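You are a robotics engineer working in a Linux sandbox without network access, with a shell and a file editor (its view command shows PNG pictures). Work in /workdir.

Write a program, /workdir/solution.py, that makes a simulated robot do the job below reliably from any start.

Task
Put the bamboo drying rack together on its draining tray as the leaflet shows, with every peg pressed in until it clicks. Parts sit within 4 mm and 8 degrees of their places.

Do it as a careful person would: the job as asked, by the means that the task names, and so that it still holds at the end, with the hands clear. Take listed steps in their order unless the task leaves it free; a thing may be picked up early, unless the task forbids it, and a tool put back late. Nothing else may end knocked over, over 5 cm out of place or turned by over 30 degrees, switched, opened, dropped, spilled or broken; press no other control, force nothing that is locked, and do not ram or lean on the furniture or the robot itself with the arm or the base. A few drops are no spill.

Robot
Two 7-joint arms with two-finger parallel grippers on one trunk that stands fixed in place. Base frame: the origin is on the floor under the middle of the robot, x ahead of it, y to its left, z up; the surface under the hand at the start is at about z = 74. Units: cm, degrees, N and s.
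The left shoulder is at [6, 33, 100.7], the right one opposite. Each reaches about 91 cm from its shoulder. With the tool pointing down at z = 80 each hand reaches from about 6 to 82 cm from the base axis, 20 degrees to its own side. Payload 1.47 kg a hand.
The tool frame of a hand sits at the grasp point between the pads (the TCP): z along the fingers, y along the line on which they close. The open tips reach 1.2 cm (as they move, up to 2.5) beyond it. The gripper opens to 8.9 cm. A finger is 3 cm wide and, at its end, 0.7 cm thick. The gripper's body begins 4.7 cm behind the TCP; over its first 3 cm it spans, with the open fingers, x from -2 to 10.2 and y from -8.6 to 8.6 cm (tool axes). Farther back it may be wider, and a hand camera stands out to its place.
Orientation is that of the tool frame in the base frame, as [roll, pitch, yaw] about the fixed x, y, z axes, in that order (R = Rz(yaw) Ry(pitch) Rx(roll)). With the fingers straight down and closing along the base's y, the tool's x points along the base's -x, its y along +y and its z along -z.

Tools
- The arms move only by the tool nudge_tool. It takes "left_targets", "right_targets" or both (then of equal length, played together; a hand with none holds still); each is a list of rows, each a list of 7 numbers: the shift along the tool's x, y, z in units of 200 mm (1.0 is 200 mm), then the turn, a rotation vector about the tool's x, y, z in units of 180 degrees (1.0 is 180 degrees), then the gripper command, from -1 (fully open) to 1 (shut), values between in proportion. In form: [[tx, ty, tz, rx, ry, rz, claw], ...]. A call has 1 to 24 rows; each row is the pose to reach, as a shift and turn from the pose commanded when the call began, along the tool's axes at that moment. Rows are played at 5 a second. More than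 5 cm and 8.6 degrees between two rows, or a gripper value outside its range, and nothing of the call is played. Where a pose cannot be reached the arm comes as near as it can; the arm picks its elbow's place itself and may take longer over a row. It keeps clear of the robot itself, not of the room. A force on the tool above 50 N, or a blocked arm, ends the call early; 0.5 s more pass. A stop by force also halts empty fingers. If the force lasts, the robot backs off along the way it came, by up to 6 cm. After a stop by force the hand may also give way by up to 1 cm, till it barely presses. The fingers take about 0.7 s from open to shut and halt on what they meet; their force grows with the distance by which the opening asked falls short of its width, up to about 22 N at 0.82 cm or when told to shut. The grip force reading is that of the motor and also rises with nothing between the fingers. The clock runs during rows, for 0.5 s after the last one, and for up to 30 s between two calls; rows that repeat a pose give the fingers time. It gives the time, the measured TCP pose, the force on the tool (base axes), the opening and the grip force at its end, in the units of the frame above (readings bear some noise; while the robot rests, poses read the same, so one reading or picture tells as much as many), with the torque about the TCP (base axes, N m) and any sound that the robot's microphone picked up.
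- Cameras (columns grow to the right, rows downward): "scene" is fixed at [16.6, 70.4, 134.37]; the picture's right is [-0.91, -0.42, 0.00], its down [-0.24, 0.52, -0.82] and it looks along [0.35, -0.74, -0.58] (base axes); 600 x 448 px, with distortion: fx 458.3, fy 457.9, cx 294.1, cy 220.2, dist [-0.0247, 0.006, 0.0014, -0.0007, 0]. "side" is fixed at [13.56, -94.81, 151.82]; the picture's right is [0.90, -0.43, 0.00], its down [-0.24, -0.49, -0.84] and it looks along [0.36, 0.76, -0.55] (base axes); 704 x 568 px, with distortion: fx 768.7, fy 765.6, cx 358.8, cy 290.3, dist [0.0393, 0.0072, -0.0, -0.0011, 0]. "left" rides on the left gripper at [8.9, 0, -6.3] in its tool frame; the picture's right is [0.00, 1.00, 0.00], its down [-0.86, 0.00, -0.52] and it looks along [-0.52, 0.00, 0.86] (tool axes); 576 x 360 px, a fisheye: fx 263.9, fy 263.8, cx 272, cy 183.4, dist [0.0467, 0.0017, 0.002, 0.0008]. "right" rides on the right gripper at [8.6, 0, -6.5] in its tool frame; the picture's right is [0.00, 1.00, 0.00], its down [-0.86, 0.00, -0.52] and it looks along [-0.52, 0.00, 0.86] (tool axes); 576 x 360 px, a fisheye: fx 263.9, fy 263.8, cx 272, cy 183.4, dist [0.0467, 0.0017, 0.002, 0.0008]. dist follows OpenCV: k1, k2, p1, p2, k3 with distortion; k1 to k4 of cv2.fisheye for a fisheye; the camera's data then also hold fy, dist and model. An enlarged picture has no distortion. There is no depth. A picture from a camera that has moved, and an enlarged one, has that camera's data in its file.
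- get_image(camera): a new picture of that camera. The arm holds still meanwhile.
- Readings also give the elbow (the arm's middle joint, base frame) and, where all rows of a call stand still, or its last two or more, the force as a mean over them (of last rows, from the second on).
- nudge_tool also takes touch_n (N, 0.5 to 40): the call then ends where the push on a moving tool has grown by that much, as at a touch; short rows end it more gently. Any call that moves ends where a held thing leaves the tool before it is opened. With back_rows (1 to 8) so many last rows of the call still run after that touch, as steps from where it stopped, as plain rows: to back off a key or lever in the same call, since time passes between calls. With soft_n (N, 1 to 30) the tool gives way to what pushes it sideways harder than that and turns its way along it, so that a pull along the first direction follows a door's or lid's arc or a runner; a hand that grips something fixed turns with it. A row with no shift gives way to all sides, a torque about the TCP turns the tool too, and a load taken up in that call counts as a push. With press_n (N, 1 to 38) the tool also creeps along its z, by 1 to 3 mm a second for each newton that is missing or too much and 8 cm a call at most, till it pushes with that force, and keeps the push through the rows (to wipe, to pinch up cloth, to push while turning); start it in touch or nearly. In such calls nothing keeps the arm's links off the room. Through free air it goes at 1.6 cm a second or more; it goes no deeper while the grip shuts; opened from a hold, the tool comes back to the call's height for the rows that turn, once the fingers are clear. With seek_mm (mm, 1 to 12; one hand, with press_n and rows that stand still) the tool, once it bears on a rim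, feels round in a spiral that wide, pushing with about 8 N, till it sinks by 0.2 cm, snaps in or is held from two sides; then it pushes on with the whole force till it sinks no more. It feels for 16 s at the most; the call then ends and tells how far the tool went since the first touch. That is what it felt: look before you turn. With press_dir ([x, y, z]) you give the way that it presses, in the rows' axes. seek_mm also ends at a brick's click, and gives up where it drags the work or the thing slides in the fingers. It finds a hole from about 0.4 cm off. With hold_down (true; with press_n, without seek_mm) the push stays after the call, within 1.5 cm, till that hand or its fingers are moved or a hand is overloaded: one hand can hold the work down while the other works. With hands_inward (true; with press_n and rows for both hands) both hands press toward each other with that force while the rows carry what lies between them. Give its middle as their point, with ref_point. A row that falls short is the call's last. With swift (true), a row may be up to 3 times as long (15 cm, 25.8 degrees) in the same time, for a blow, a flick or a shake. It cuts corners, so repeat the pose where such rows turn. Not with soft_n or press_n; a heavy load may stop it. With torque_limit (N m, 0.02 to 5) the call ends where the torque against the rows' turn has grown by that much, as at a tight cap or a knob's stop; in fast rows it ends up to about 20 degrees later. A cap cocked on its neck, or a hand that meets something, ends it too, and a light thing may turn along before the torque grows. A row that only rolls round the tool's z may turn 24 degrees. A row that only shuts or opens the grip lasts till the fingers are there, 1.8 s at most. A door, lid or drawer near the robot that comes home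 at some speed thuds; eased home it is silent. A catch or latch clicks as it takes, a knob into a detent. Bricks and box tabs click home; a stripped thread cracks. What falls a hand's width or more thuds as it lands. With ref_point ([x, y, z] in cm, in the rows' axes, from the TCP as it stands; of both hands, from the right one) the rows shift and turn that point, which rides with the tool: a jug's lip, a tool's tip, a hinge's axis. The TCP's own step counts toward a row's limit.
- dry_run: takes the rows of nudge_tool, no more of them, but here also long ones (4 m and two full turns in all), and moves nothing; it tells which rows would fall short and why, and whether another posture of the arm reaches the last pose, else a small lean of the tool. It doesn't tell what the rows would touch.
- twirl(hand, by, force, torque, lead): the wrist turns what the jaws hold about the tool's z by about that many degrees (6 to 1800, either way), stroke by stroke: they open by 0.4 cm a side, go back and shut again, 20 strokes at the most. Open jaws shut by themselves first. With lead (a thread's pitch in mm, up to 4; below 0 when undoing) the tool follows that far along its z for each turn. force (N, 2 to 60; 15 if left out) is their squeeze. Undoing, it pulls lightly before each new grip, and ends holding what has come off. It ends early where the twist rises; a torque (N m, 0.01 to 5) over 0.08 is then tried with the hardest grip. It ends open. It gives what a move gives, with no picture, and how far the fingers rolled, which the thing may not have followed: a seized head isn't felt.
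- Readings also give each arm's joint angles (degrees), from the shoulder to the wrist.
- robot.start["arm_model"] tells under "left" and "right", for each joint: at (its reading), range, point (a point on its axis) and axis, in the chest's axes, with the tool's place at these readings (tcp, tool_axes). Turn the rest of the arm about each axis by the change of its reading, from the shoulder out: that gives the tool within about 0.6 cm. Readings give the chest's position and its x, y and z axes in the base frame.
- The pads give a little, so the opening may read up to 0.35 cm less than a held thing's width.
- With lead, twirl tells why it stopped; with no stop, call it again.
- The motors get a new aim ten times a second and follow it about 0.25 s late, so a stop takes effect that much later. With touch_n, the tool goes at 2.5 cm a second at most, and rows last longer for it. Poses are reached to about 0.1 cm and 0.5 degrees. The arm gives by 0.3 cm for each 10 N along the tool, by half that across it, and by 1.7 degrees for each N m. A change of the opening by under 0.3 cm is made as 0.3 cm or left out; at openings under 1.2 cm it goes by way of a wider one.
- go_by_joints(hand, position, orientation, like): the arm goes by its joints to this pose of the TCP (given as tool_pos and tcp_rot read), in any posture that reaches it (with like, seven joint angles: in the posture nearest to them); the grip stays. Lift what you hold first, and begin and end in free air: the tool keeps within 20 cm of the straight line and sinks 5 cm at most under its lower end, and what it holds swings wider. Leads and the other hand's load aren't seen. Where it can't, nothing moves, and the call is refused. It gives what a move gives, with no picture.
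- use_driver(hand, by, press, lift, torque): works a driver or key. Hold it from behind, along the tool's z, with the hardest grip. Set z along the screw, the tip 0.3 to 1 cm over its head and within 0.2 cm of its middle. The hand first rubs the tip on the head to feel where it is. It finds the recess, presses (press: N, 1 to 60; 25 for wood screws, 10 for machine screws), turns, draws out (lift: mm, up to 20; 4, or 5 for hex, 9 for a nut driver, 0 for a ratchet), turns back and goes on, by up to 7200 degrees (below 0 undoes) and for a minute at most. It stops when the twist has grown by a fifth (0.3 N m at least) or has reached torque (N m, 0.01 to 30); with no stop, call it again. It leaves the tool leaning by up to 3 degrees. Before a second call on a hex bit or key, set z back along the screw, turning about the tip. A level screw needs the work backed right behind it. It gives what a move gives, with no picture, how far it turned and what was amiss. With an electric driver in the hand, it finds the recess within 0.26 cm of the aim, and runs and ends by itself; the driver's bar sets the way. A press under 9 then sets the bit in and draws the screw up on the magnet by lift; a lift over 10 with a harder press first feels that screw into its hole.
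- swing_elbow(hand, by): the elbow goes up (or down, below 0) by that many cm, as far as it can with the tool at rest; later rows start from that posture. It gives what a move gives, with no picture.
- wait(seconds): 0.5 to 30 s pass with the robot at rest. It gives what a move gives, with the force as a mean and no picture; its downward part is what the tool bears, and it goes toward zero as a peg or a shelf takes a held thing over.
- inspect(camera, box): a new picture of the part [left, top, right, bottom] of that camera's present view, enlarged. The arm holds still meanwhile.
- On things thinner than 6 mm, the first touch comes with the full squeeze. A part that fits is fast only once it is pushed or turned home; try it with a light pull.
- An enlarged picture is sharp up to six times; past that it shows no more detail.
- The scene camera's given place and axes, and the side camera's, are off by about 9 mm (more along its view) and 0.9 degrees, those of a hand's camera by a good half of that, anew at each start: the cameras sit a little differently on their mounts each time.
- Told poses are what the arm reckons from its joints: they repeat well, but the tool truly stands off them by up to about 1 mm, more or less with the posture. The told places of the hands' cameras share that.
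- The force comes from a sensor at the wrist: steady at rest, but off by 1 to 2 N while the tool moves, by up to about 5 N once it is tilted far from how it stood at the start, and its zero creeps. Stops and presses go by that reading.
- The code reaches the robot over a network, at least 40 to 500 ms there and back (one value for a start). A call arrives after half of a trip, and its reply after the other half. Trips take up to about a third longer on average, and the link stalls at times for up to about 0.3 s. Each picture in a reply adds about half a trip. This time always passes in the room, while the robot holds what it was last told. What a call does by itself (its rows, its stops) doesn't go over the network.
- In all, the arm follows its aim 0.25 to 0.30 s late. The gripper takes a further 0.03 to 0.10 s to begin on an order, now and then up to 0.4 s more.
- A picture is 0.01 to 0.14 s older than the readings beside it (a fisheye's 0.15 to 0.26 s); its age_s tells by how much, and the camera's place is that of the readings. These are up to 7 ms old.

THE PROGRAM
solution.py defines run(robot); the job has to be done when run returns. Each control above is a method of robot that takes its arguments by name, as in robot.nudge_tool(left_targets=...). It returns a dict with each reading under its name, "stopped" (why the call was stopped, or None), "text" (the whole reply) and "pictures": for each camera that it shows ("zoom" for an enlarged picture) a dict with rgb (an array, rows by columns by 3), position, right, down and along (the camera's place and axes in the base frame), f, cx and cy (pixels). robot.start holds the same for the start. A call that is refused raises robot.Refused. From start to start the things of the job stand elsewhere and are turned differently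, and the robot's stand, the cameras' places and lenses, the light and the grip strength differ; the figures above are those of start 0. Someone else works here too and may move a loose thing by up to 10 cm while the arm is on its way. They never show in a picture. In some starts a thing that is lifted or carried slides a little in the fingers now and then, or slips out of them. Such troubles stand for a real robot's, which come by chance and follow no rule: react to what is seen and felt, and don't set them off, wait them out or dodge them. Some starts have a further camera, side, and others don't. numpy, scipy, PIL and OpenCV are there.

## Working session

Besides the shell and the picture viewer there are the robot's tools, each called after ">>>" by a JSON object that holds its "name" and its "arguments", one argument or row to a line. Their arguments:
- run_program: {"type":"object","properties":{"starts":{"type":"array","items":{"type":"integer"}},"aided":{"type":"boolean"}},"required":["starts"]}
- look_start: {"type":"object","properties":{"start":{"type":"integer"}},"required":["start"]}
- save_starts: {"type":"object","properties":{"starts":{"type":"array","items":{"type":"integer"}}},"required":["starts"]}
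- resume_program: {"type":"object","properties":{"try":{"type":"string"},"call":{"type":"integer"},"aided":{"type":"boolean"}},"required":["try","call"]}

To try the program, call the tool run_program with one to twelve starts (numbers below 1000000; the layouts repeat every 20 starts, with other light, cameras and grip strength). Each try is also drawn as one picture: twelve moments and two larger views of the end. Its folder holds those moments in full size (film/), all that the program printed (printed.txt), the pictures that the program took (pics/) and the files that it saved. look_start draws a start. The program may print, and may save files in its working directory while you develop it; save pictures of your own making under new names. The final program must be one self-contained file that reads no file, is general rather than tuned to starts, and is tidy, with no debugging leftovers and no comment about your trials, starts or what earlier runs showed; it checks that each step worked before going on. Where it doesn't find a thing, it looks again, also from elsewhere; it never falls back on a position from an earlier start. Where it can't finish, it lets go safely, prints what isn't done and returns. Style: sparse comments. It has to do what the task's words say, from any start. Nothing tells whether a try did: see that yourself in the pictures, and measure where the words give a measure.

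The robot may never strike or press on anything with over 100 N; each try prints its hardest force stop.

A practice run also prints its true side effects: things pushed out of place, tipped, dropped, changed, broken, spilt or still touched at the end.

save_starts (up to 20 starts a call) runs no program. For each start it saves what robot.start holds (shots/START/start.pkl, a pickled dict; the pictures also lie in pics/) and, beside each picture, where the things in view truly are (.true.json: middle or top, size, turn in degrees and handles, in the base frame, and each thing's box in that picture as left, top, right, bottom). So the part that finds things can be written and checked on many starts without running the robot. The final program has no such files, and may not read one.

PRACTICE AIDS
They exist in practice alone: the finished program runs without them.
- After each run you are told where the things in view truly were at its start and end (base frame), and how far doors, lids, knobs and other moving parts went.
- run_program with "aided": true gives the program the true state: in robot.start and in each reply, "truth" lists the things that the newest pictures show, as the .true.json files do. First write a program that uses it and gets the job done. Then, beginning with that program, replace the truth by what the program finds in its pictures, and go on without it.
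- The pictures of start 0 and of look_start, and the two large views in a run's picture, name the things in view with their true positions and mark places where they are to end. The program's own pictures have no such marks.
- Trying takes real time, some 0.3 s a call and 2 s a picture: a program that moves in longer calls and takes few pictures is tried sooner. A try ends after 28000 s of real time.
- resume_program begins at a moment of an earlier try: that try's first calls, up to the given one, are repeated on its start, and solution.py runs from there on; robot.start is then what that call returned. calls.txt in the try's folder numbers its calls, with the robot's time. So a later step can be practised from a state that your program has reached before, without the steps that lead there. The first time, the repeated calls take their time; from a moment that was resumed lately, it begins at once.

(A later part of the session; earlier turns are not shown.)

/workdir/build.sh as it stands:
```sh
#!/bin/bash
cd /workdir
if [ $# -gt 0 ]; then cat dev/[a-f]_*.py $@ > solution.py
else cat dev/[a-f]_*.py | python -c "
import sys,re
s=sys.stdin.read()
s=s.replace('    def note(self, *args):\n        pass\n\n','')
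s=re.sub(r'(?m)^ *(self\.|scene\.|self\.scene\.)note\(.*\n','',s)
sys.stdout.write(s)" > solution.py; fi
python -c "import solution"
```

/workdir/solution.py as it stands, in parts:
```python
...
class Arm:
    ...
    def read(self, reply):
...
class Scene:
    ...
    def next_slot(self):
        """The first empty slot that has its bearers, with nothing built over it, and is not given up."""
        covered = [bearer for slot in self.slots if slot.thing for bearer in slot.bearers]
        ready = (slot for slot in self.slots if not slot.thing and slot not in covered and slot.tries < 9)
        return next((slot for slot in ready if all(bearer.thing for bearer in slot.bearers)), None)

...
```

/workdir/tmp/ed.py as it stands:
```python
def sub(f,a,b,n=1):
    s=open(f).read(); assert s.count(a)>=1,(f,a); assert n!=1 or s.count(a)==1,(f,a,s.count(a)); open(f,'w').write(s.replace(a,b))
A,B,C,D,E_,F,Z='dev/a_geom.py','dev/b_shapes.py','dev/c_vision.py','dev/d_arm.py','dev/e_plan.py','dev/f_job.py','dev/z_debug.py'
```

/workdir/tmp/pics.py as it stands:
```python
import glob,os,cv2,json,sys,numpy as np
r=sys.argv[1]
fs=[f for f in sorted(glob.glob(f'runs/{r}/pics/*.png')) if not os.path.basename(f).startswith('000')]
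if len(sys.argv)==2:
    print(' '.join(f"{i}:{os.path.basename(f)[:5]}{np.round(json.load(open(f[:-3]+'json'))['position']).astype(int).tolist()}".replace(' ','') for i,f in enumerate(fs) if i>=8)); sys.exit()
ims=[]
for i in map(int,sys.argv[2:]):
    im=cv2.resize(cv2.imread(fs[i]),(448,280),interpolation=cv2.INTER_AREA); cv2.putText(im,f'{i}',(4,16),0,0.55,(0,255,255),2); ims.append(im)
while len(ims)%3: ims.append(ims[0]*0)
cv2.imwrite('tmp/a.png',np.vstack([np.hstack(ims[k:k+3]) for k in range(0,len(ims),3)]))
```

```bash
cd /workdir; export OMP_NUM_THREADS=1; python - <<'EOF'
exec(open('tmp/ed.py').read())
sub(E_, "slot not in covered and slot.tries < 9)", "slot not in covered and slot.tries < 12)")
EOF
./build.sh; python tmp/lint.py; diff solution.py tmp/final_v3.py; cp solution.py tmp/final_v4.py
```

```text
unused def run
unused local shown {'ups'}
[]
['print("Stopped:", trouble)', 'print("Not done: " + ", ".join(undone) if undone else "The rack is assembled.")']
1251c1251
<         ready = (slot for slot in self.slots if not slot.thing and slot not in covered and slot.tries < 12)
---
>         ready = (slot for slot in self.slots if not slot.thing and slot not in covered and slot.tries < 9)
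```

>>> {"name": "run_program", "arguments": {
  "starts": [872581,983604,14727,25849,36973,47095,58117,69238,71359,82460,93582,34705]
}}

```text
start 872581: the program ran to its end; ended at 726 s after 305 calls; force stops 0; side effects: none; picture: runs/041_start872581/film.png
truly, at the start (base frame, cm): notched rail middle [35.1, -1.4, 75.6], turned -90.0 degrees; notched rail middle [41.0, -0.1, 75.6], turned -83.0 degrees; drilled slat middle [37.0, 26.7, 75.0], turned 1.0 degrees; drilled slat middle [41.6, 23.3, 75.0], turned 1.0 degrees; drilled slat middle [45.4, 31.1, 75.0], turned -3.0 degrees; drilled slat middle [52.3, 26.8, 75.0], turned -6.0 degrees; cup shelf middle [64.6, 27.4, 74.8], turned 42.0 degrees; chopstick cup middle [68.7, -4.5, 79.0], turned -94.0 degrees; bamboo peg middle [50.1, -17.0, 79.1], turned -120.0 degrees; bamboo peg middle [47.8, -20.9, 79.1], turned -120.0 degrees; bamboo peg middle [53.9, -19.3, 79.1], turned -120.0 degrees; bamboo peg middle [51.6, -23.1, 79.1], turned -120.0 degrees; bamboo peg middle [57.7, -21.5, 79.1], turned -120.0 degrees; bamboo peg middle [55.4, -25.4, 79.1], turned -120.0 degrees; bamboo peg middle [61.5, -23.7, 79.1], turned -120.0 degrees; bamboo peg middle [59.2, -27.6, 79.1], turned -120.0 degrees
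truly, at the end (base frame, cm): notched rail middle [61.2, 1.2, 76.0], turned -90.0 degrees; notched rail middle [49.2, 1.2, 76.0], turned -90.0 degrees; drilled slat middle [55.1, 11.8, 77.2], turned 90.0 degrees; drilled slat middle [55.2, 3.0, 77.2], turned 90.0 degrees; drilled slat middle [55.1, -1.4, 77.2], turned -90.0 degrees; drilled slat middle [55.2, 7.5, 77.2], turned 90.0 degrees; cup shelf middle [55.1, -7.6, 77.0], turned 90.0 degrees; chopstick cup middle [55.2, -7.6, 79.4], turned -100.0 degrees; bamboo peg middle [58.1, 11.8, 81.5], turned -65.0 degrees; bamboo peg middle [52.1, 11.8, 81.5], turned -94.0 degrees; bamboo peg middle [58.2, 7.5, 81.5], turned -20.0 degrees; bamboo peg middle [52.2, 7.5, 81.5], turned -91.0 degrees; bamboo peg middle [58.2, 3.0, 81.5], turned -104.0 degrees; bamboo peg middle [52.2, 3.0, 81.5], turned -90.0 degrees; bamboo peg middle [58.1, -1.4, 81.5], turned -90.0 degrees; bamboo peg middle [52.1, -1.4, 81.5], turned -91.0 degrees
The rack is assembled.

start 983604: the program ran to its end; ended at 677 s after 299 calls; force stops 0; side effects: none; picture: runs/041_start983604/film.png
truly, at the start (base frame, cm): notched rail middle [50.9, 6.2, 75.6], turned -84.0 degrees; notched rail middle [56.3, 8.4, 75.6], turned -86.0 degrees; drilled slat middle [50.3, 33.7, 75.0], turned 7.0 degrees; drilled slat middle [56.9, 35.3, 75.0], turned -10.0 degrees; drilled slat middle [62.9, 32.3, 75.0], turned -2.0 degrees; drilled slat middle [70.5, 31.3, 75.0], turned 6.0 degrees; cup shelf middle [78.7, 32.0, 74.8], turned 166.0 degrees; chopstick cup middle [81.3, -14.4, 79.0], turned -127.0 degrees; bamboo peg middle [57.2, -15.5, 79.1], turned -90.0 degrees; bamboo peg middle [57.2, -20.0, 79.1], turned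 -90.0 degrees; bamboo peg middle [61.6, -15.5, 79.1], turned -90.0 degrees; bamboo peg middle [61.6, -20.0, 79.1], turned -90.0 degrees; bamboo peg middle [66.0, -15.5, 79.1], turned -90.0 degrees; bamboo peg middle [66.0, -20.0, 79.1], turned -90.0 degrees; bamboo peg middle [70.4, -15.5, 79.1], turned -90.0 degrees; bamboo peg middle [70.4, -20.0, 79.1], turned -90.0 degrees
truly, at the end (base frame, cm): notched rail middle [76.1, 6.3, 76.0], turned -90.0 degrees; notched rail middle [64.1, 6.3, 76.0], turned -90.0 degrees; drilled slat middle [70.1, 8.1, 77.2], turned 90.0 degrees; drilled slat middle [70.2, 16.8, 77.2], turned -90.0 degrees; drilled slat middle [70.0, 3.7, 77.2], turned -90.0 degrees; drilled slat middle [70.1, 12.4, 77.2], turned 90.0 degrees; cup shelf middle [70.2, -2.5, 77.0], turned 90.0 degrees; chopstick cup middle [70.2, -2.4, 79.4], turned -110.0 degrees; bamboo peg middle [73.2, 16.8, 81.5], turned -72.0 degrees; bamboo peg middle [67.0, 3.7, 81.5], turned -22.0 degrees; bamboo peg middle [67.2, 16.8, 81.5], turned -83.0 degrees; bamboo peg middle [73.0, 3.7, 81.5], turned -24.0 degrees; bamboo peg middle [73.1, 12.4, 81.5], turned -37.0 degrees; bamboo peg middle [73.0, 8.1, 81.5], turned -48.0 degrees; bamboo peg middle [67.1, 12.5, 81.5], turned -12.0 degrees; bamboo peg middle [67.0, 8.1, 81.5], turned -35.0 degrees
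The rack is assembled.

start 14727: the program ran to its end; ended at 641 s after 302 calls; force stops 0; side effects: none; picture: runs/041_start14727/film.png
truly, at the start (base frame, cm): notched rail middle [34.9, 0.6, 75.6], turned -86.0 degrees; notched rail middle [40.0, -0.3, 75.6], turned -88.0 degrees; drilled slat middle [34.7, 25.2, 75.0], turned 4.0 degrees; drilled slat middle [49.0, 27.0, 75.0], turned 0.0 degrees; drilled slat middle [69.6, 8.9, 75.0], turned -164.0 degrees; drilled slat middle [54.6, 27.9, 75.0], turned 2.0 degrees; cup shelf middle [66.3, 31.0, 74.8], turned 101.0 degrees; chopstick cup middle [69.8, -11.1, 79.0], turned 174.0 degrees; bamboo peg middle [40.2, -20.3, 79.1], turned -85.0 degrees; bamboo peg middle [40.6, -24.7, 79.1], turned -85.0 degrees; bamboo peg middle [44.6, -19.9, 79.1], turned -85.0 degrees; bamboo peg middle [45.0, -24.4, 79.1], turned -85.0 degrees; bamboo peg middle [49.0, -19.5, 79.1], turned -85.0 degrees; bamboo peg middle [49.4, -24.0, 79.1], turned -85.0 degrees; bamboo peg middle [53.4, -19.2, 79.1], turned -85.0 degrees; bamboo peg middle [53.7, -23.6, 79.1], turned -85.0 degrees
truly, at the end (base frame, cm): notched rail middle [61.2, 1.3, 76.0], turned -90.0 degrees; notched rail middle [49.2, 1.3, 76.0], turned -90.0 degrees; drilled slat middle [55.2, 12.0, 77.2], turned 90.0 degrees; drilled slat middle [55.2, 3.1, 77.2], turned 90.0 degrees; drilled slat middle [55.2, -1.3, 77.2], turned -90.0 degrees; drilled slat middle [55.2, 7.5, 77.2], turned 90.0 degrees; cup shelf middle [55.2, -7.5, 77.0], turned 90.0 degrees; chopstick cup middle [55.2, -7.4, 79.4], turned -169.0 degrees; bamboo peg middle [52.1, 3.1, 81.6], turned -67.0 degrees; bamboo peg middle [52.1, -1.3, 81.6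], turned -65.0 degrees; bamboo peg middle [58.2, 7.5, 81.5], turned 28.0 degrees; bamboo peg middle [58.1, -1.3, 81.5], turned -68.0 degrees; bamboo peg middle [58.2, 12.0, 81.6], turned 39.0 degrees; bamboo peg middle [52.2, 12.0, 81.5], turned 77.0 degrees; bamboo peg middle [52.2, 7.5, 81.5], turned -55.0 degrees; bamboo peg middle [58.2, 3.1, 81.5], turned -68.0 degrees
The rack is assembled.

start 25849: the program ran to its end; ended at 707 s after 369 calls; force stops 0; side effects: none; picture: runs/041_start25849/film.png
truly, at the start (base frame, cm): notched rail middle [44.2, -6.2, 75.6], turned -93.0 degrees; notched rail middle [51.5, -3.5, 75.6], turned -88.0 degrees; drilled slat middle [44.3, 19.5, 75.0], turned 12.0 degrees; drilled slat middle [51.2, 24.7, 75.0], turned 12.0 degrees; drilled slat middle [56.9, 21.5, 75.0], turned -1.0 degrees; drilled slat middle [63.3, 22.1, 75.0], turned 3.0 degrees; cup shelf middle [71.9, 23.4, 74.8], turned 4.0 degrees; chopstick cup middle [62.9, -35.0, 79.0], turned 116.0 degrees; bamboo peg middle [46.5, -23.0, 79.1], turned -90.0 degrees; bamboo peg middle [46.5, -27.5, 79.1], turned -90.0 degrees; bamboo peg middle [50.9, -23.0, 79.1], turned -90.0 degrees; bamboo peg middle [50.9, -27.5, 79.1], turned -90.0 degrees; bamboo peg middle [55.3, -23.0, 79.1], turned -90.0 degrees; bamboo peg middle [55.3, -27.5, 79.1], turned -90.0 degrees; bamboo peg middle [59.7, -23.0, 79.1], turned -90.0 degrees; bamboo peg middle [59.7, -27.5, 79.1], turned -90.0 degrees
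truly, at the end (base frame, cm): notched rail middle [71.2, -3.6, 76.0], turned -90.0 degrees; notched rail middle [59.2, -3.6, 76.0], turned -90.0 degrees; drilled slat middle [65.2, 2.6, 77.2], turned 90.0 degrees; drilled slat middle [65.1, 7.0, 77.2], turned 90.0 degrees; drilled slat middle [65.3, -6.2, 77.2], turned 90.0 degrees; drilled slat middle [65.3, -1.8, 77.2], turned 90.0 degrees; cup shelf middle [65.3, -12.4, 77.0], turned 90.0 degrees; chopstick cup middle [65.4, -12.4, 79.4], turned 135.0 degrees; bamboo peg middle [62.2, -1.8, 81.6], turned -71.0 degrees; bamboo peg middle [68.3, -6.2, 81.5], turned -72.0 degrees; bamboo peg middle [68.3, -1.8, 81.5], turned -48.0 degrees; bamboo peg middle [62.2, 2.6, 81.5], turned -72.0 degrees; bamboo peg middle [68.1, 7.0, 81.5], turned -48.0 degrees; bamboo peg middle [62.3, -6.2, 81.5], turned -72.0 degrees; bamboo peg middle [62.1, 7.0, 81.5], turned -47.0 degrees; bamboo peg middle [68.2, 2.6, 81.5], turned 0.0 degrees
The rack is assembled.

start 36973: the program ran to its end; ended at 624 s after 284 calls; force stops 0; side effects: none; picture: runs/041_start36973/film.png
truly, at the start (base frame, cm): notched rail middle [44.8, -3.8, 75.6], turned -93.0 degrees; notched rail middle [52.9, -2.6, 75.6], turned -90.0 degrees; drilled slat middle [44.0, 20.7, 75.0], turned -6.0 degrees; drilled slat middle [49.1, 20.6, 75.0], turned 0.0 degrees; drilled slat middle [78.3, 13.7, 75.0], turned -3.0 degrees; drilled slat middle [59.6, 27.7, 75.0], turned -142.0 degrees; cup shelf middle [70.9, 29.2, 74.8], turned 0.0 degrees; chopstick cup middle [73.4, -19.0, 79.0], turned 25.0 degrees; bamboo peg middle [46.8, -21.3, 79.1], turned -95.0 degrees; bamboo peg middle [46.4, -25.8, 79.1], turned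 -95.0 degrees; bamboo peg middle [51.2, -21.7, 79.1], turned -95.0 degrees; bamboo peg middle [50.8, -26.2, 79.1], turned -95.0 degrees; bamboo peg middle [55.6, -22.1, 79.1], turned -95.0 degrees; bamboo peg middle [55.2, -26.6, 79.1], turned -95.0 degrees; bamboo peg middle [60.0, -22.5, 79.1], turned -95.0 degrees; bamboo peg middle [59.6, -27.0, 79.1], turned -95.0 degrees
truly, at the end (base frame, cm): notched rail middle [71.1, 1.4, 76.0], turned -90.0 degrees; notched rail middle [59.1, 1.4, 76.0], turned -90.0 degrees; drilled slat middle [65.1, 3.2, 77.2], turned 90.0 degrees; drilled slat middle [65.1, 7.6, 77.2], turned 90.0 degrees; drilled slat middle [65.1, -1.2, 77.2], turned 90.0 degrees; drilled slat middle [65.2, 12.0, 77.2], turned -90.0 degrees; cup shelf middle [65.2, -7.4, 77.0], turned 90.0 degrees; chopstick cup middle [65.2, -7.3, 79.4], turned 19.0 degrees; bamboo peg middle [68.1, 7.6, 81.5], turned -42.0 degrees; bamboo peg middle [62.1, 7.6, 81.5], turned -42.0 degrees; bamboo peg middle [62.1, 12.0, 81.5], turned -66.0 degrees; bamboo peg middle [68.1, -1.2, 81.5], turned -42.0 degrees; bamboo peg middle [68.1, 3.2, 81.5], turned -19.0 degrees; bamboo peg middle [62.1, 3.2, 81.5], turned -79.0 degrees; bamboo peg middle [68.1, 12.0, 81.6], turned -55.0 degrees; bamboo peg middle [62.1, -1.2, 81.5], turned -66.0 degrees
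The rack is assembled.

start 47095: the program ran to its end; ended at 739 s after 281 calls; force stops 0; side effects: none; picture: runs/041_start47095/film.png
truly, at the start (base frame, cm): notched rail middle [50.8, -25.2, 75.6], turned -10.0 degrees; notched rail middle [39.0, 5.2, 75.6], turned -94.0 degrees; drilled slat middle [34.2, 33.0, 75.0], turned 1.0 degrees; drilled slat middle [37.9, 30.1, 75.0], turned 1.0 degrees; drilled slat middle [46.5, 36.2, 75.0], turned -174.0 degrees; drilled slat middle [51.0, 31.8, 75.0], turned 1.0 degrees; cup shelf middle [58.2, 32.6, 74.8], turned -180.0 degrees; chopstick cup middle [59.2, -14.3, 79.0], turned 48.0 degrees; bamboo peg middle [34.3, -12.7, 79.1], turned -96.0 degrees; bamboo peg middle [33.8, -17.2, 79.1], turned -96.0 degrees; bamboo peg middle [38.7, -13.2, 79.1], turned -96.0 degrees; bamboo peg middle [38.2, -17.7, 79.1], turned -96.0 degrees; bamboo peg middle [43.1, -13.7, 79.1], turned -96.0 degrees; bamboo peg middle [42.6, -18.2, 79.1], turned -96.0 degrees; bamboo peg middle [47.4, -14.2, 79.1], turned -96.0 degrees; bamboo peg middle [46.9, -18.7, 79.1], turned -96.0 degrees
truly, at the end (base frame, cm): notched rail middle [49.2, 6.3, 76.0], turned -90.0 degrees; notched rail middle [61.2, 6.3, 76.0], turned -90.0 degrees; drilled slat middle [55.2, 3.8, 77.2], turned 90.0 degrees; drilled slat middle [55.2, 8.2, 77.2], turned 90.0 degrees; drilled slat middle [55.2, 17.0, 77.2], turned 90.0 degrees; drilled slat middle [55.2, 12.6, 77.2], turned 90.0 degrees; cup shelf middle [55.2, -2.5, 77.0], turned -90.0 degrees; chopstick cup middle [55.3, -2.5, 79.4], turned 66.0 degrees; bamboo peg middle [52.2, 3.8, 81.5], turned -103.0 degrees; bamboo peg middle [58.2, 3.8, 81.5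], turned -90.0 degrees; bamboo peg middle [52.2, 16.9, 81.5], turned 30.0 degrees; bamboo peg middle [58.2, 12.6, 81.5], turned 20.0 degrees; bamboo peg middle [52.2, 12.6, 81.5], turned -90.0 degrees; bamboo peg middle [52.2, 8.2, 81.5], turned -67.0 degrees; bamboo peg middle [58.2, 17.0, 81.5], turned 18.0 degrees; bamboo peg middle [58.2, 8.2, 81.5], turned -77.0 degrees
The rack is assembled.

start 58117: the program ran to its end; ended at 708 s after 284 calls; force stops 0; side effects: none; picture: runs/041_start58117/film.png
truly, at the start (base frame, cm): notched rail middle [39.0, -7.9, 75.6], turned -81.0 degrees; notched rail middle [31.7, -2.2, 75.6], turned 93.0 degrees; drilled slat middle [36.4, 20.5, 75.0], turned 1.0 degrees; drilled slat middle [40.8, 16.8, 75.0], turned 5.0 degrees; drilled slat middle [45.3, 21.3, 75.0], turned 2.0 degrees; drilled slat middle [50.4, 19.3, 75.0], turned 1.0 degrees; cup shelf middle [62.7, 21.5, 74.8], turned -88.0 degrees; chopstick cup middle [38.7, -39.5, 79.0], turned -57.0 degrees; bamboo peg middle [36.5, -28.0, 79.1], turned -90.0 degrees; bamboo peg middle [36.5, -32.5, 79.1], turned -90.0 degrees; bamboo peg middle [40.9, -28.0, 79.1], turned -90.0 degrees; bamboo peg middle [40.9, -32.5, 79.1], turned -90.0 degrees; bamboo peg middle [45.3, -28.0, 79.1], turned -90.0 degrees; bamboo peg middle [45.3, -32.5, 79.1], turned -90.0 degrees; bamboo peg middle [49.7, -28.0, 79.1], turned -90.0 degrees; bamboo peg middle [49.7, -32.5, 79.1], turned -90.0 degrees
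truly, at the end (base frame, cm): notched rail middle [61.2, -8.5, 76.0], turned -90.0 degrees; notched rail middle [49.2, -8.4, 76.0], turned -90.0 degrees; drilled slat middle [55.2, -6.6, 77.2], turned 90.0 degrees; drilled slat middle [55.3, -2.2, 77.2], turned 90.0 degrees; drilled slat middle [55.3, 2.2, 77.2], turned 90.0 degrees; drilled slat middle [55.2, -11.0, 77.2], turned 90.0 degrees; cup shelf middle [55.3, -17.3, 77.0], turned -90.0 degrees; chopstick cup middle [55.4, -17.3, 79.4], turned -27.0 degrees; bamboo peg middle [58.2, -11.0, 81.5], turned -72.0 degrees; bamboo peg middle [52.2, -11.0, 81.5], turned -72.0 degrees; bamboo peg middle [52.2, -2.2, 81.5], turned -60.0 degrees; bamboo peg middle [58.2, -6.6, 81.5], turned -72.0 degrees; bamboo peg middle [58.3, -2.2, 81.5], turned -60.0 degrees; bamboo peg middle [52.2, -6.6, 81.5], turned -60.0 degrees; bamboo peg middle [58.3, 2.2, 81.5], turned -60.0 degrees; bamboo peg middle [52.3, 2.2, 81.5], turned -60.0 degrees
The rack is assembled.

start 69238: the program ran to its end; ended at 773 s after 342 calls; force stops 0; side effects: none; picture: runs/041_start69238/film.png
truly, at the start (base frame, cm): notched rail middle [49.4, -13.3, 75.6], turned -92.0 degrees; notched rail middle [55.1, -9.9, 75.6], turned -82.0 degrees; drilled slat middle [48.1, 21.4, 75.0], turned -4.0 degrees; drilled slat middle [54.0, 19.7, 75.0], turned 2.0 degrees; drilled slat middle [61.2, 17.7, 75.0], turned -8.0 degrees; drilled slat middle [68.2, 17.8, 75.0], turned 169.0 degrees; cup shelf middle [77.7, 17.2, 74.8], turned 12.0 degrees; chopstick cup middle [76.9, -32.3, 79.0], turned 138.0 degrees; bamboo peg middle [51.9, -30.2, 79.1], turned -90.0 degrees; bamboo peg middle [51.8, -34.7, 79.1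], turned -90.0 degrees; bamboo peg middle [56.3, -30.2, 79.1], turned -90.0 degrees; bamboo peg middle [56.2, -34.7, 79.1], turned -90.0 degrees; bamboo peg middle [60.7, -30.2, 79.1], turned -90.0 degrees; bamboo peg middle [60.6, -34.7, 79.1], turned -90.0 degrees; bamboo peg middle [65.1, -30.3, 79.1], turned -90.0 degrees; bamboo peg middle [65.0, -34.8, 79.1], turned -90.0 degrees
truly, at the end (base frame, cm): notched rail middle [76.1, -8.7, 76.0], turned -90.0 degrees; notched rail middle [64.1, -8.7, 76.0], turned -90.0 degrees; drilled slat middle [70.1, -2.4, 77.2], turned 90.0 degrees; drilled slat middle [70.1, 2.0, 77.2], turned 90.0 degrees; drilled slat middle [70.1, -6.8, 77.2], turned 90.0 degrees; drilled slat middle [70.1, -11.2, 77.2], turned -90.0 degrees; cup shelf middle [70.2, -17.4, 77.0], turned 90.0 degrees; chopstick cup middle [70.2, -17.4, 79.4], turned 95.0 degrees; bamboo peg middle [67.1, -2.4, 81.5], turned -50.0 degrees; bamboo peg middle [67.1, -6.8, 81.5], turned -74.0 degrees; bamboo peg middle [73.1, -6.8, 81.5], turned -14.0 degrees; bamboo peg middle [73.1, -2.4, 81.5], turned -74.0 degrees; bamboo peg middle [73.0, -11.2, 81.5], turned -26.0 degrees; bamboo peg middle [67.0, -11.2, 81.5], turned -60.0 degrees; bamboo peg middle [73.1, 2.0, 81.5], turned -25.0 degrees; bamboo peg middle [67.1, 2.0, 81.5], turned -13.0 degrees
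The rack is assembled.

start 71359: the program ran to its end; ended at 626 s after 286 calls; force stops 0; side effects: none; picture: runs/041_start71359/film.png
truly, at the start (base frame, cm): notched rail middle [35.0, -2.6, 75.6], turned 81.0 degrees; notched rail middle [42.3, -4.9, 75.6], turned -89.0 degrees; drilled slat middle [35.8, 21.7, 75.0], turned -166.0 degrees; drilled slat middle [42.3, 21.1, 75.0], turned -2.0 degrees; drilled slat middle [47.8, 21.6, 75.0], turned -1.0 degrees; drilled slat middle [56.9, 22.0, 75.0], turned 168.0 degrees; cup shelf middle [70.8, 27.6, 74.8], turned -99.0 degrees; chopstick cup middle [36.6, -36.0, 79.0], turned 145.0 degrees; bamboo peg middle [38.0, -25.0, 79.1], turned -84.0 degrees; bamboo peg middle [38.5, -29.5, 79.1], turned -84.0 degrees; bamboo peg middle [42.4, -24.5, 79.1], turned -84.0 degrees; bamboo peg middle [42.9, -29.0, 79.1], turned -84.0 degrees; bamboo peg middle [46.8, -24.1, 79.1], turned -84.0 degrees; bamboo peg middle [47.3, -28.5, 79.1], turned -84.0 degrees; bamboo peg middle [51.2, -23.6, 79.1], turned -84.0 degrees; bamboo peg middle [51.6, -28.1, 79.1], turned -84.0 degrees
truly, at the end (base frame, cm): notched rail middle [49.2, -3.6, 76.0], turned -90.0 degrees; notched rail middle [61.2, -3.6, 76.0], turned -90.0 degrees; drilled slat middle [55.1, 7.0, 77.2], turned -90.0 degrees; drilled slat middle [55.1, 2.6, 77.2], turned 90.0 degrees; drilled slat middle [55.2, -1.8, 77.2], turned 90.0 degrees; drilled slat middle [55.1, -6.3, 77.2], turned -90.0 degrees; cup shelf middle [55.2, -12.4, 77.0], turned -90.0 degrees; chopstick cup middle [55.3, -12.4, 79.4], turned 175.0 degrees; bamboo peg middle [58.1, 2.6, 81.5], turned -66.0 degrees; bamboo peg middle [52.1, -6.3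, 81.5], turned -54.0 degrees; bamboo peg middle [58.2, -1.8, 81.5], turned -65.0 degrees; bamboo peg middle [58.1, -6.3, 81.5], turned -66.0 degrees; bamboo peg middle [58.1, 7.0, 81.5], turned 44.0 degrees; bamboo peg middle [52.1, 7.0, 81.5], turned -42.0 degrees; bamboo peg middle [52.1, 2.6, 81.5], turned -66.0 degrees; bamboo peg middle [52.2, -1.8, 81.5], turned -54.0 degrees
The rack is assembled.

start 82460: the program ran to its end; ended at 598 s after 290 calls; force stops 0; side effects: none; picture: runs/041_start82460/film.png
truly, at the start (base frame, cm): notched rail middle [38.6, -1.6, 75.6], turned -85.0 degrees; notched rail middle [45.3, 3.5, 75.6], turned -81.0 degrees; drilled slat middle [40.7, 29.5, 75.0], turned -1.0 degrees; drilled slat middle [46.4, 28.0, 75.0], turned -3.0 degrees; drilled slat middle [52.5, 25.6, 75.0], turned 4.0 degrees; drilled slat middle [57.8, 26.6, 75.0], turned 2.0 degrees; cup shelf middle [69.3, 24.1, 74.8], turned -84.0 degrees; chopstick cup middle [76.6, -10.1, 79.0], turned -35.0 degrees; bamboo peg middle [49.9, -25.7, 79.1], turned -81.0 degrees; bamboo peg middle [50.6, -30.2, 79.1], turned -81.0 degrees; bamboo peg middle [54.3, -25.0, 79.1], turned -81.0 degrees; bamboo peg middle [55.0, -29.5, 79.1], turned -81.0 degrees; bamboo peg middle [58.6, -24.3, 79.1], turned -81.0 degrees; bamboo peg middle [59.3, -28.7, 79.1], turned -81.0 degrees; bamboo peg middle [62.9, -23.6, 79.1], turned -81.0 degrees; bamboo peg middle [63.7, -28.0, 79.1], turned -81.0 degrees
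truly, at the end (base frame, cm): notched rail middle [54.2, 1.4, 76.0], turned -90.0 degrees; notched rail middle [66.2, 1.4, 76.0], turned -90.0 degrees; drilled slat middle [60.2, 7.6, 77.2], turned 90.0 degrees; drilled slat middle [60.1, 3.2, 77.2], turned 90.0 degrees; drilled slat middle [60.2, 11.9, 77.2], turned 90.0 degrees; drilled slat middle [60.2, -1.3, 77.2], turned 90.0 degrees; cup shelf middle [60.2, -7.4, 77.0], turned -90.0 degrees; chopstick cup middle [60.3, -7.3, 79.4], turned -65.0 degrees; bamboo peg middle [63.2, 11.9, 81.5], turned -27.0 degrees; bamboo peg middle [63.3, 7.6, 81.5], turned -1.0 degrees; bamboo peg middle [57.1, 3.1, 81.5], turned -50.0 degrees; bamboo peg middle [63.2, -1.2, 81.5], turned 69.0 degrees; bamboo peg middle [57.2, 11.9, 81.5], turned 58.0 degrees; bamboo peg middle [57.2, 7.6, 81.5], turned -50.0 degrees; bamboo peg middle [63.1, 3.2, 81.5], turned -62.0 degrees; bamboo peg middle [57.2, -1.3, 81.5], turned -50.0 degrees
The rack is assembled.

start 93582: the program ran to its end; ended at 691 s after 295 calls; force stops 0; side effects: none; picture: runs/041_start93582/film.png
truly, at the start (base frame, cm): notched rail middle [39.2, 6.4, 75.6], turned -81.0 degrees; notched rail middle [45.2, 4.1, 75.6], turned -90.0 degrees; drilled slat middle [39.7, 32.3, 75.0], turned 165.0 degrees; drilled slat middle [47.3, 35.1, 75.0], turned -6.0 degrees; drilled slat middle [52.7, 30.5, 75.0], turned 172.0 degrees; drilled slat middle [57.4, 32.1, 75.0], turned 0.0 degrees; cup shelf middle [69.6, 32.4, 74.8], turned 127.0 degrees; chopstick cup middle [64.8, -19.0, 79.0], turned -107.0 degrees; bamboo peg middle [40.0, -18.2, 79.1], turned -76.0 degrees; bamboo peg middle [41.1, -22.6, 79.1], turned -76.0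 degrees; bamboo peg middle [44.3, -17.2, 79.1], turned -76.0 degrees; bamboo peg middle [45.4, -21.5, 79.1], turned -76.0 degrees; bamboo peg middle [48.6, -16.1, 79.1], turned -76.0 degrees; bamboo peg middle [49.6, -20.5, 79.1], turned -76.0 degrees; bamboo peg middle [52.9, -15.1, 79.1], turned -76.0 degrees; bamboo peg middle [53.9, -19.5, 79.1], turned -76.0 degrees
truly, at the end (base frame, cm): notched rail middle [66.2, 6.3, 76.0], turned -90.0 degrees; notched rail middle [54.2, 6.3, 76.0], turned -90.0 degrees; drilled slat middle [60.1, 16.9, 77.2], turned 90.0 degrees; drilled slat middle [60.2, 12.5, 77.2], turned -90.0 degrees; drilled slat middle [60.1, 8.1, 77.2], turned 90.0 degrees; drilled slat middle [60.1, 3.7, 77.2], turned 90.0 degrees; cup shelf middle [60.2, -2.5, 77.0], turned 90.0 degrees; chopstick cup middle [60.3, -2.5, 79.4], turned -89.0 degrees; bamboo peg middle [57.1, 3.7, 81.5], turned -70.0 degrees; bamboo peg middle [57.1, 8.1, 81.5], turned 73.0 degrees; bamboo peg middle [63.1, 3.7, 81.5], turned -56.0 degrees; bamboo peg middle [63.1, 8.1, 81.5], turned 1.0 degrees; bamboo peg middle [57.2, 12.5, 81.5], turned 50.0 degrees; bamboo peg middle [63.2, 12.5, 81.5], turned -71.0 degrees; bamboo peg middle [63.1, 16.9, 81.5], turned -23.0 degrees; bamboo peg middle [57.1, 16.9, 81.5], turned 26.0 degrees
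The rack is assembled.

start 34705: the program ran to its end; ended at 688 s after 297 calls; force stops 0; side effects: none; picture: runs/041_start34705/film.png
truly, at the start (base frame, cm): notched rail middle [39.2, 8.3, 75.6], turned -96.0 degrees; notched rail middle [46.0, 7.1, 75.6], turned -95.0 degrees; drilled slat middle [38.9, 32.9, 75.0], turned -10.0 degrees; drilled slat middle [45.8, 35.5, 75.0], turned -1.0 degrees; drilled slat middle [50.9, 34.7, 75.0], turned 8.0 degrees; drilled slat middle [57.5, 34.2, 75.0], turned 11.0 degrees; cup shelf middle [65.0, 32.0, 74.8], turned -2.0 degrees; chopstick cup middle [75.6, -22.5, 79.0], turned 148.0 degrees; bamboo peg middle [40.8, -16.8, 79.1], turned -83.0 degrees; bamboo peg middle [41.4, -21.3, 79.1], turned -83.0 degrees; bamboo peg middle [45.2, -16.3, 79.1], turned -83.0 degrees; bamboo peg middle [45.7, -20.8, 79.1], turned -83.0 degrees; bamboo peg middle [49.6, -15.8, 79.1], turned -83.0 degrees; bamboo peg middle [50.1, -20.3, 79.1], turned -83.0 degrees; bamboo peg middle [54.0, -15.3, 79.1], turned -83.0 degrees; bamboo peg middle [54.5, -19.8, 79.1], turned -83.0 degrees
truly, at the end (base frame, cm): notched rail middle [66.2, 6.5, 76.0], turned -90.0 degrees; notched rail middle [54.2, 6.5, 76.0], turned -90.0 degrees; drilled slat middle [60.2, 17.1, 77.2], turned -90.0 degrees; drilled slat middle [60.2, 3.9, 77.2], turned -90.0 degrees; drilled slat middle [60.2, 8.3, 77.2], turned 90.0 degrees; drilled slat middle [60.1, 12.7, 77.2], turned 90.0 degrees; cup shelf middle [60.2, -2.3, 77.0], turned -90.0 degrees; chopstick cup middle [60.2, -2.3, 79.4], turned 130.0 degrees; bamboo peg middle [57.2, 3.9, 81.5], turned -87.0 degrees; bamboo peg middle [63.2, 3.9, 81.5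], turned -68.0 degrees; bamboo peg middle [57.1, 8.4, 81.5], turned 53.0 degrees; bamboo peg middle [63.2, 8.3, 81.5], turned -5.0 degrees; bamboo peg middle [57.2, 17.1, 81.5], turned 31.0 degrees; bamboo peg middle [63.1, 12.6, 81.5], turned -53.0 degrees; bamboo peg middle [63.2, 17.1, 81.5], turned -37.0 degrees; bamboo peg middle [57.1, 12.7, 81.5], turned 55.0 degrees
The rack is assembled.
```

```bash
cd /workdir; cmp solution.py tmp/final_v4.py && cmp solution.py runs/041_start34705/solution.py && echo same; for r in runs/041_start*; do n=$(grep -c get_image $r/calls.txt); echo "== $r pics=$n calls=$(wc -l < $r/calls.txt)"; if [ $n -gt 68 ]; then python tmp/pics.py $(basename $r) | sed 's/:[0-9]*_/:/g'; fi; done
```

```text
same
== runs/041_start14727 pics=73 calls=302
8:l[36,-8,92] 9:l[36,-8,84] 10:l[61,-7,92] 11:l[61,-7,96] 12:r[40,8,91] 13:r[40,8,83] 14:r[49,10,92] 15:r[49,10,96] 16:l[35,17,91] 17:l[35,17,83] 18:l[64,12,89] 19:l[64,12,94] 20:l[49,19,91] 21:l[56,26,99] 22:l[48,34,99] 23:l[46,21,99] 24:l[54,32,99] 25:l[55,20,91] 26:l[55,20,83] 27:l[64,8,89] 28:l[64,8,94] 29:l[39,18,91] 30:l[39,18,83] 31:l[64,3,89] 32:l[64,3,94] 33:l[72,2,91] 34:l[72,2,83] 35:l[62,-1,89] 36:l[62,-1,94] 37:l[75,33,91] 38:l[75,33,83] 39:l[64,-7,89] 40:l[64,-7,93] 41:r[53,-24,98] 42:r[54,-25,90] 43:r[59,19,96] 44:r[55,-30,97] 45:r[55,-30,89] 46:r[49,20,95] 47:r[50,-26,97] 48:r[50,-26,89] 49:r[62,16,94] 50:r[59,-26,97] 51:r[59,-26,89] 52:r[60,5,95] 53:r[59,-30,97] 54:r[59,-30,89] 55:r[65,-1,94] 56:r[46,-27,97] 57:r[46,-27,89] 58:r[60,-1,94] 59:r[50,-31,97] 60:r[50,-31,89] 61:r[65,-6,95] 62:r[46,-31,97] 63:r[46,-31,89] 64:r[60,-6,94] 65:r[74,-15,99] 66:r[75,-16,91] 67:r[61,-11,97] 68:r[60,-10,99] 69:r[61,5,99] 70:r[50,5,99] 71:r[57,-5,99] 72:r[55,8,99]
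== runs/041_start25849 pics=69 calls=369
8:r[44,-5,94] 9:r[44,-3,87] 10:r[71,0,95] 11:r[71,-4,98] 12:r[51,5,92] 13:r[51,5,84] 14:r[59,5,92] 15:r[59,5,96] 16:l[53,16,91] 17:l[53,16,83] 18:l[74,7,89] 19:l[74,7,93] 20:l[46,11,91] 21:l[46,11,83] 22:l[74,2,89] 23:l[74,3,94] 24:l[63,16,93] 25:l[63,15,85] 26:l[72,-2,90] 27:l[70,-2,95] 28:l[56,16,93] 29:l[56,15,85] 30:l[72,-6,91] 31:l[71,-6,95] 32:l[72,21,93] 33:l[72,18,86] 34:l[70,-12,91] 35:l[67,-12,96] 36:r[57,-25,99] 37:r[60,-26,92] 38:r[73,7,97] 39:r[63,-27,98] 40:r[64,-28,91] 41:r[69,6,96] 42:r[62,-33,98] 43:r[63,-34,90] 44:r[74,6,96] 45:r[54,-32,98] 46:r[55,-33,91] 47:r[68,-1,96] 48:r[54,-28,98] 49:r[55,-28,91] 50:r[75,-3,96] 51:r[75,-2,96] 52:r[52,-30,97] 53:r[52,-30,89] 54:r[70,-6,94] 55:r[50,-32,98] 56:r[51,-33,91] 57:r[74,-10,96] 58:r[59,-35,97] 59:r[59,-35,89] 60:r[69,-12,94] 61:r[67,-42,98] 62:r[67,-42,90] 63:r[72,-18,95] 64:r[72,-18,98] 65:r[71,-1,99] 66:r[60,1,99] 67:r[66,-11,99] 68:r[66,3,99]
== runs/041_start34705 pics=74 calls=297
8:l[38,0,92] 9:l[38,0,84] 10:l[66,-2,92] 11:l[66,-2,96] 12:l[45,-1,92] 13:l[45,-1,84] 14:l[54,-2,92] 15:l[54,-2,96] 16:l[40,42,91] 17:l[40,42,83] 18:l[69,17,89] 19:l[69,17,93] 20:l[59,26,91] 21:l[59,26,83] 22:l[69,13,89] 23:l[69,13,94] 24:l[52,26,91] 25:l[52,26,83] 26:l[69,8,89] 27:l[69,8,94] 28:l[46,44,91] 29:l[46,44,83] 30:l[55,30,99] 31:l[46,37,99] 32:l[45,24,99] 33:l[52,36,99] 34:l[46,44,91] 35:l[46,44,83] 36:l[69,4,89] 37:l[69,4,94] 38:l[65,41,91] 39:l[65,41,83] 40:l[69,-2,89] 41:l[69,-2,93] 42:l[52,-21,98] 43:l[52,-22,90] 44:l[65,10,96] 45:r[52,-17,99] 46:r[54,-18,91] 47:r[57,22,96] 48:r[53,-21,99] 49:r[55,-22,91] 50:r[68,13,96] 51:r[58,-24,98] 52:r[59,-25,90] 53:r[57,20,95] 54:r[49,-25,98] 55:r[50,-26,90] 56:r[69,12,95] 57:r[52,-21,97] 58:r[52,-21,89] 59:r[55,16,94] 60:r[46,-24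,98] 61:r[47,-25,90] 62:r[70,2,95] 63:r[48,-21,97] 64:r[48,-21,89] 65:r[64,0,94] 66:r[81,-24,98] 67:r[82,-24,91] 68:r[66,-6,96] 69:r[65,-5,99] 70:l[66,4,99] 71:l[61,14,99] 72:l[55,2,99] 73:l[66,10,99]
== runs/041_start36973 pics=68 calls=284
== runs/041_start47095 pics=68 calls=281
== runs/041_start58117 pics=68 calls=284
== runs/041_start69238 pics=80 calls=342
8:r[49,-15,94] 9:r[49,-11,87] 10:r[76,-7,96] 11:r[76,-12,98] 12:r[54,-1,92] 13:r[54,-1,84] 14:r[64,-7,99] 15:r[53,-4,99] 16:r[58,-16,99] 17:r[59,-3,99] 18:r[53,3,91] 19:r[53,3,83] 20:r[66,-2,89] 21:l[38,0,90] 22:l[40,-6,85] 23:l[56,-17,94] 24:r[53,-1,92] 25:r[54,-1,84] 26:r[64,0,92] 27:r[64,0,96] 28:l[54,14,93] 29:l[54,13,85] 30:l[77,2,91] 31:l[75,2,95] 32:l[48,18,93] 33:l[47,16,85] 34:l[75,-2,91] 35:l[73,-2,96] 36:l[61,17,94] 37:l[60,14,86] 38:l[74,-7,92] 39:l[71,-7,95] 40:l[68,20,94] 41:l[68,16,87] 42:l[72,-11,93] 43:l[68,-11,96] 44:l[77,21,94] 45:l[78,17,87] 46:l[70,-17,93] 47:l[66,-17,96] 48:r[67,-32,99] 49:r[69,-34,92] 50:r[78,5,97] 51:r[67,-40,98] 52:r[68,-41,91] 53:r[74,4,96] 54:r[58,-35,99] 55:r[61,-36,92] 56:r[78,-2,97] 57:r[54,-35,98] 58:r[55,-36,91] 59:r[74,-5,96] 60:r[58,-35,98] 61:r[59,-37,91] 62:r[80,-5,96] 63:r[54,-40,98] 64:r[55,-41,91] 65:r[72,-12,96] 66:r[62,-36,98] 67:r[63,-37,91] 68:r[80,-11,96] 69:r[62,-43,97] 70:r[62,-43,89] 71:r[73,-17,94] 72:r[82,-33,99] 73:r[84,-32,91] 74:r[75,-22,97] 75:r[74,-22,99] 76:r[76,-6,99] 77:r[61,-5,99] 78:r[65,-17,99] 79:r[72,-2,99]
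== runs/041_start71359 pics=68 calls=286
== runs/041_start82460 pics=68 calls=290
== runs/041_start872581 pics=78 calls=305
8:r[35,8,92] 9:r[35,8,84] 10:r[61,10,92] 11:r[61,10,96] 12:r[40,9,92] 13:r[40,9,84] 14:r[49,10,92] 15:r[49,10,96] 16:l[37,18,91] 17:l[37,18,83] 18:l[64,12,89] 19:l[64,12,94] 20:l[52,18,91] 21:l[51,18,83] 22:l[64,7,89] 23:l[64,7,94] 24:l[42,12,91] 25:l[42,12,83] 26:l[67,3,89] 27:l[67,3,94] 28:l[46,38,91] 29:l[46,38,83] 30:l[54,25,99] 31:l[46,33,99] 32:l[44,20,99] 33:l[52,31,99] 34:l[46,38,91] 35:l[46,38,83] 36:l[62,-1,89] 37:l[62,-1,94] 38:l[61,-6,99] 39:l[57,5,99] 40:l[50,-6,99] 41:l[62,1,99] 42:l[70,22,91] 43:l[69,22,83] 44:l[62,-8,88] 45:l[62,-8,94] 46:r[55,-20,98] 47:r[56,-21,91] 48:r[65,14,96] 49:r[54,-27,97] 50:r[54,-27,89] 51:r[60,9,95] 52:r[60,-26,97] 53:r[60,-26,89] 54:r[63,14,94] 55:r[58,-30,97] 56:r[57,-29,89] 57:r[60,5,94] 58:r[63,-28,97] 59:r[64,-28,89] 60:r[66,-1,94] 61:r[60,-33,97] 62:r[60,-33,89] 63:r[60,-1,95] 64:r[66,-31,97] 65:r[66,-31,89] 66:r[66,-6,95] 67:r[64,-35,97] 68:r[64,-35,89] 69:r[60,-6,94] 70:r[74,-7,99] 71:r[75,-7,91] 72:r[61,-11,97] 73:r[60,-10,99] 74:r[61,5,99] 75:r[49,5,99] 76:r[57,-5,99] 77:r[55,8,99]
== runs/041_start93582 pics=68 calls=295
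== runs/041_start983604 pics=74 calls=299
8:l[50,10,94] 9:l[51,6,88] 10:l[76,6,96] 11:l[76,13,98] 12:l[57,0,92] 13:l[57,0,84] 14:l[64,-2,92] 15:l[64,-2,96] 16:l[58,44,91] 17:l[58,44,83] 18:l[78,17,89] 19:l[79,17,94] 20:l[71,23,91] 21:l[71,23,83] 22:l[79,13,89] 23:l[79,13,93] 24:l[51,28,93] 25:l[51,27,85] 26:l[77,8,91] 27:l[76,8,95] 28:l[63,38,93] 29:l[63,39,85] 30:l[77,4,91] 31:l[76,4,95] 32:l[79,33,93] 33:l[79,36,86] 34:l[74,-3,92] 35:l[71,-2,96] 36:l[59,-21,99] 37:l[59,-22,91] 38:l[77,11,96] 39:l[62,-18,99] 40:l[63,-20,92] 41:l[69,12,97] 42:l[66,-15,99] 43:l[68,-19,92] 44:l[77,12,98] 45:r[59,-22,99] 46:r[61,-23,92] 47:r[64,-15,99] 48:r[54,-11,99] 49:r[57,-24,99] 50:r[60,-10,99] 51:r[72,-17,99] 52:r[74,-19,92] 53:r[71,16,97] 54:r[66,-20,99] 55:r[69,-21,92] 56:r[76,10,98] 57:r[72,-22,99] 58:r[74,-24,92] 59:r[72,9,97] 60:r[63,-22,99] 61:r[66,-24,92] 62:r[78,6,97] 63:r[61,-25,98] 64:r[62,-26,91] 65:r[73,7,96] 66:r[81,-15,100] 67:r[85,-15,93] 68:r[74,-1,98] 69:r[70,-3,100] 70:r[72,7,99] 71:r[60,8,99] 72:r[67,-3,99] 73:r[66,10,99]
```

```bash
cd /workdir; python tmp/pics.py 041_start14727 20 21 22 && cp tmp/a.png tmp/c1.png; python tmp/pics.py 041_start34705 28 29 30 && cp tmp/a.png tmp/c2.png; python tmp/pics.py 041_start69238 13 14 21 23 24 26 && cp tmp/a.png tmp/c3.png; python tmp/pics.py 041_start872581 29 30 37 && cp tmp/a.png tmp/c4.png; python tmp/pics.py 041_start983604 45 46 47 48 51 54 && cp tmp/a.png tmp/c5.png; python -c "
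import cv2,numpy as np
cv2.imwrite('tmp/c.png',np.vstack([cv2.imread(f'tmp/c{i}.png') for i in (1,2,3,4,5)]))"
python - <<'EOF'
for r,idx in (('14727',20),('34705',29),('69238',13),('69238',22),('872581',29),('983604',46)):
    L=open(f'/workdir/runs/041_start{r}/calls.txt').read().split('\n')
    g=[i for i,l in enumerate(L) if 'get_image' in l]
    print(r,idx,' | '.join(l.replace('nudge_tool','n').replace('get_image','IMG') for l in L[g[idx]:g[idx+1]+1]))
EOF
```

```text
14727 20 63 165.4 s IMG | 64 170.0 s n | 65 171.4 s n | 66 172.7 s n | 67 174.2 s n | 68 177.8 s n | 69 177.9 s IMG
34705 29 97 247.6 s IMG | 98 249.9 s n | 99 251.5 s n | 100 254.9 s n | 101 255.2 s IMG
69238 13 41 115.2 s IMG | 42 118.8 s n | 43 120.0 s n | 44 123.0 s n | 45 123.1 s IMG
69238 22 68 204.7 s IMG | 69 209.9 s n | 70 212.0 s n | 71 214.8 s n | 72 215.9 s n | 73 217.4 s n | 74 218.8 s n | 75 218.8 s IMG
872581 29 97 246.7 s IMG | 98 249.0 s n | 99 250.6 s n | 100 254.1 s n | 101 254.3 s IMG
983604 46 179 404.8 s IMG | 180 407.1 s n | 181 408.2 s n | 182 410.9 s n | 183 411.1 s IMG
```

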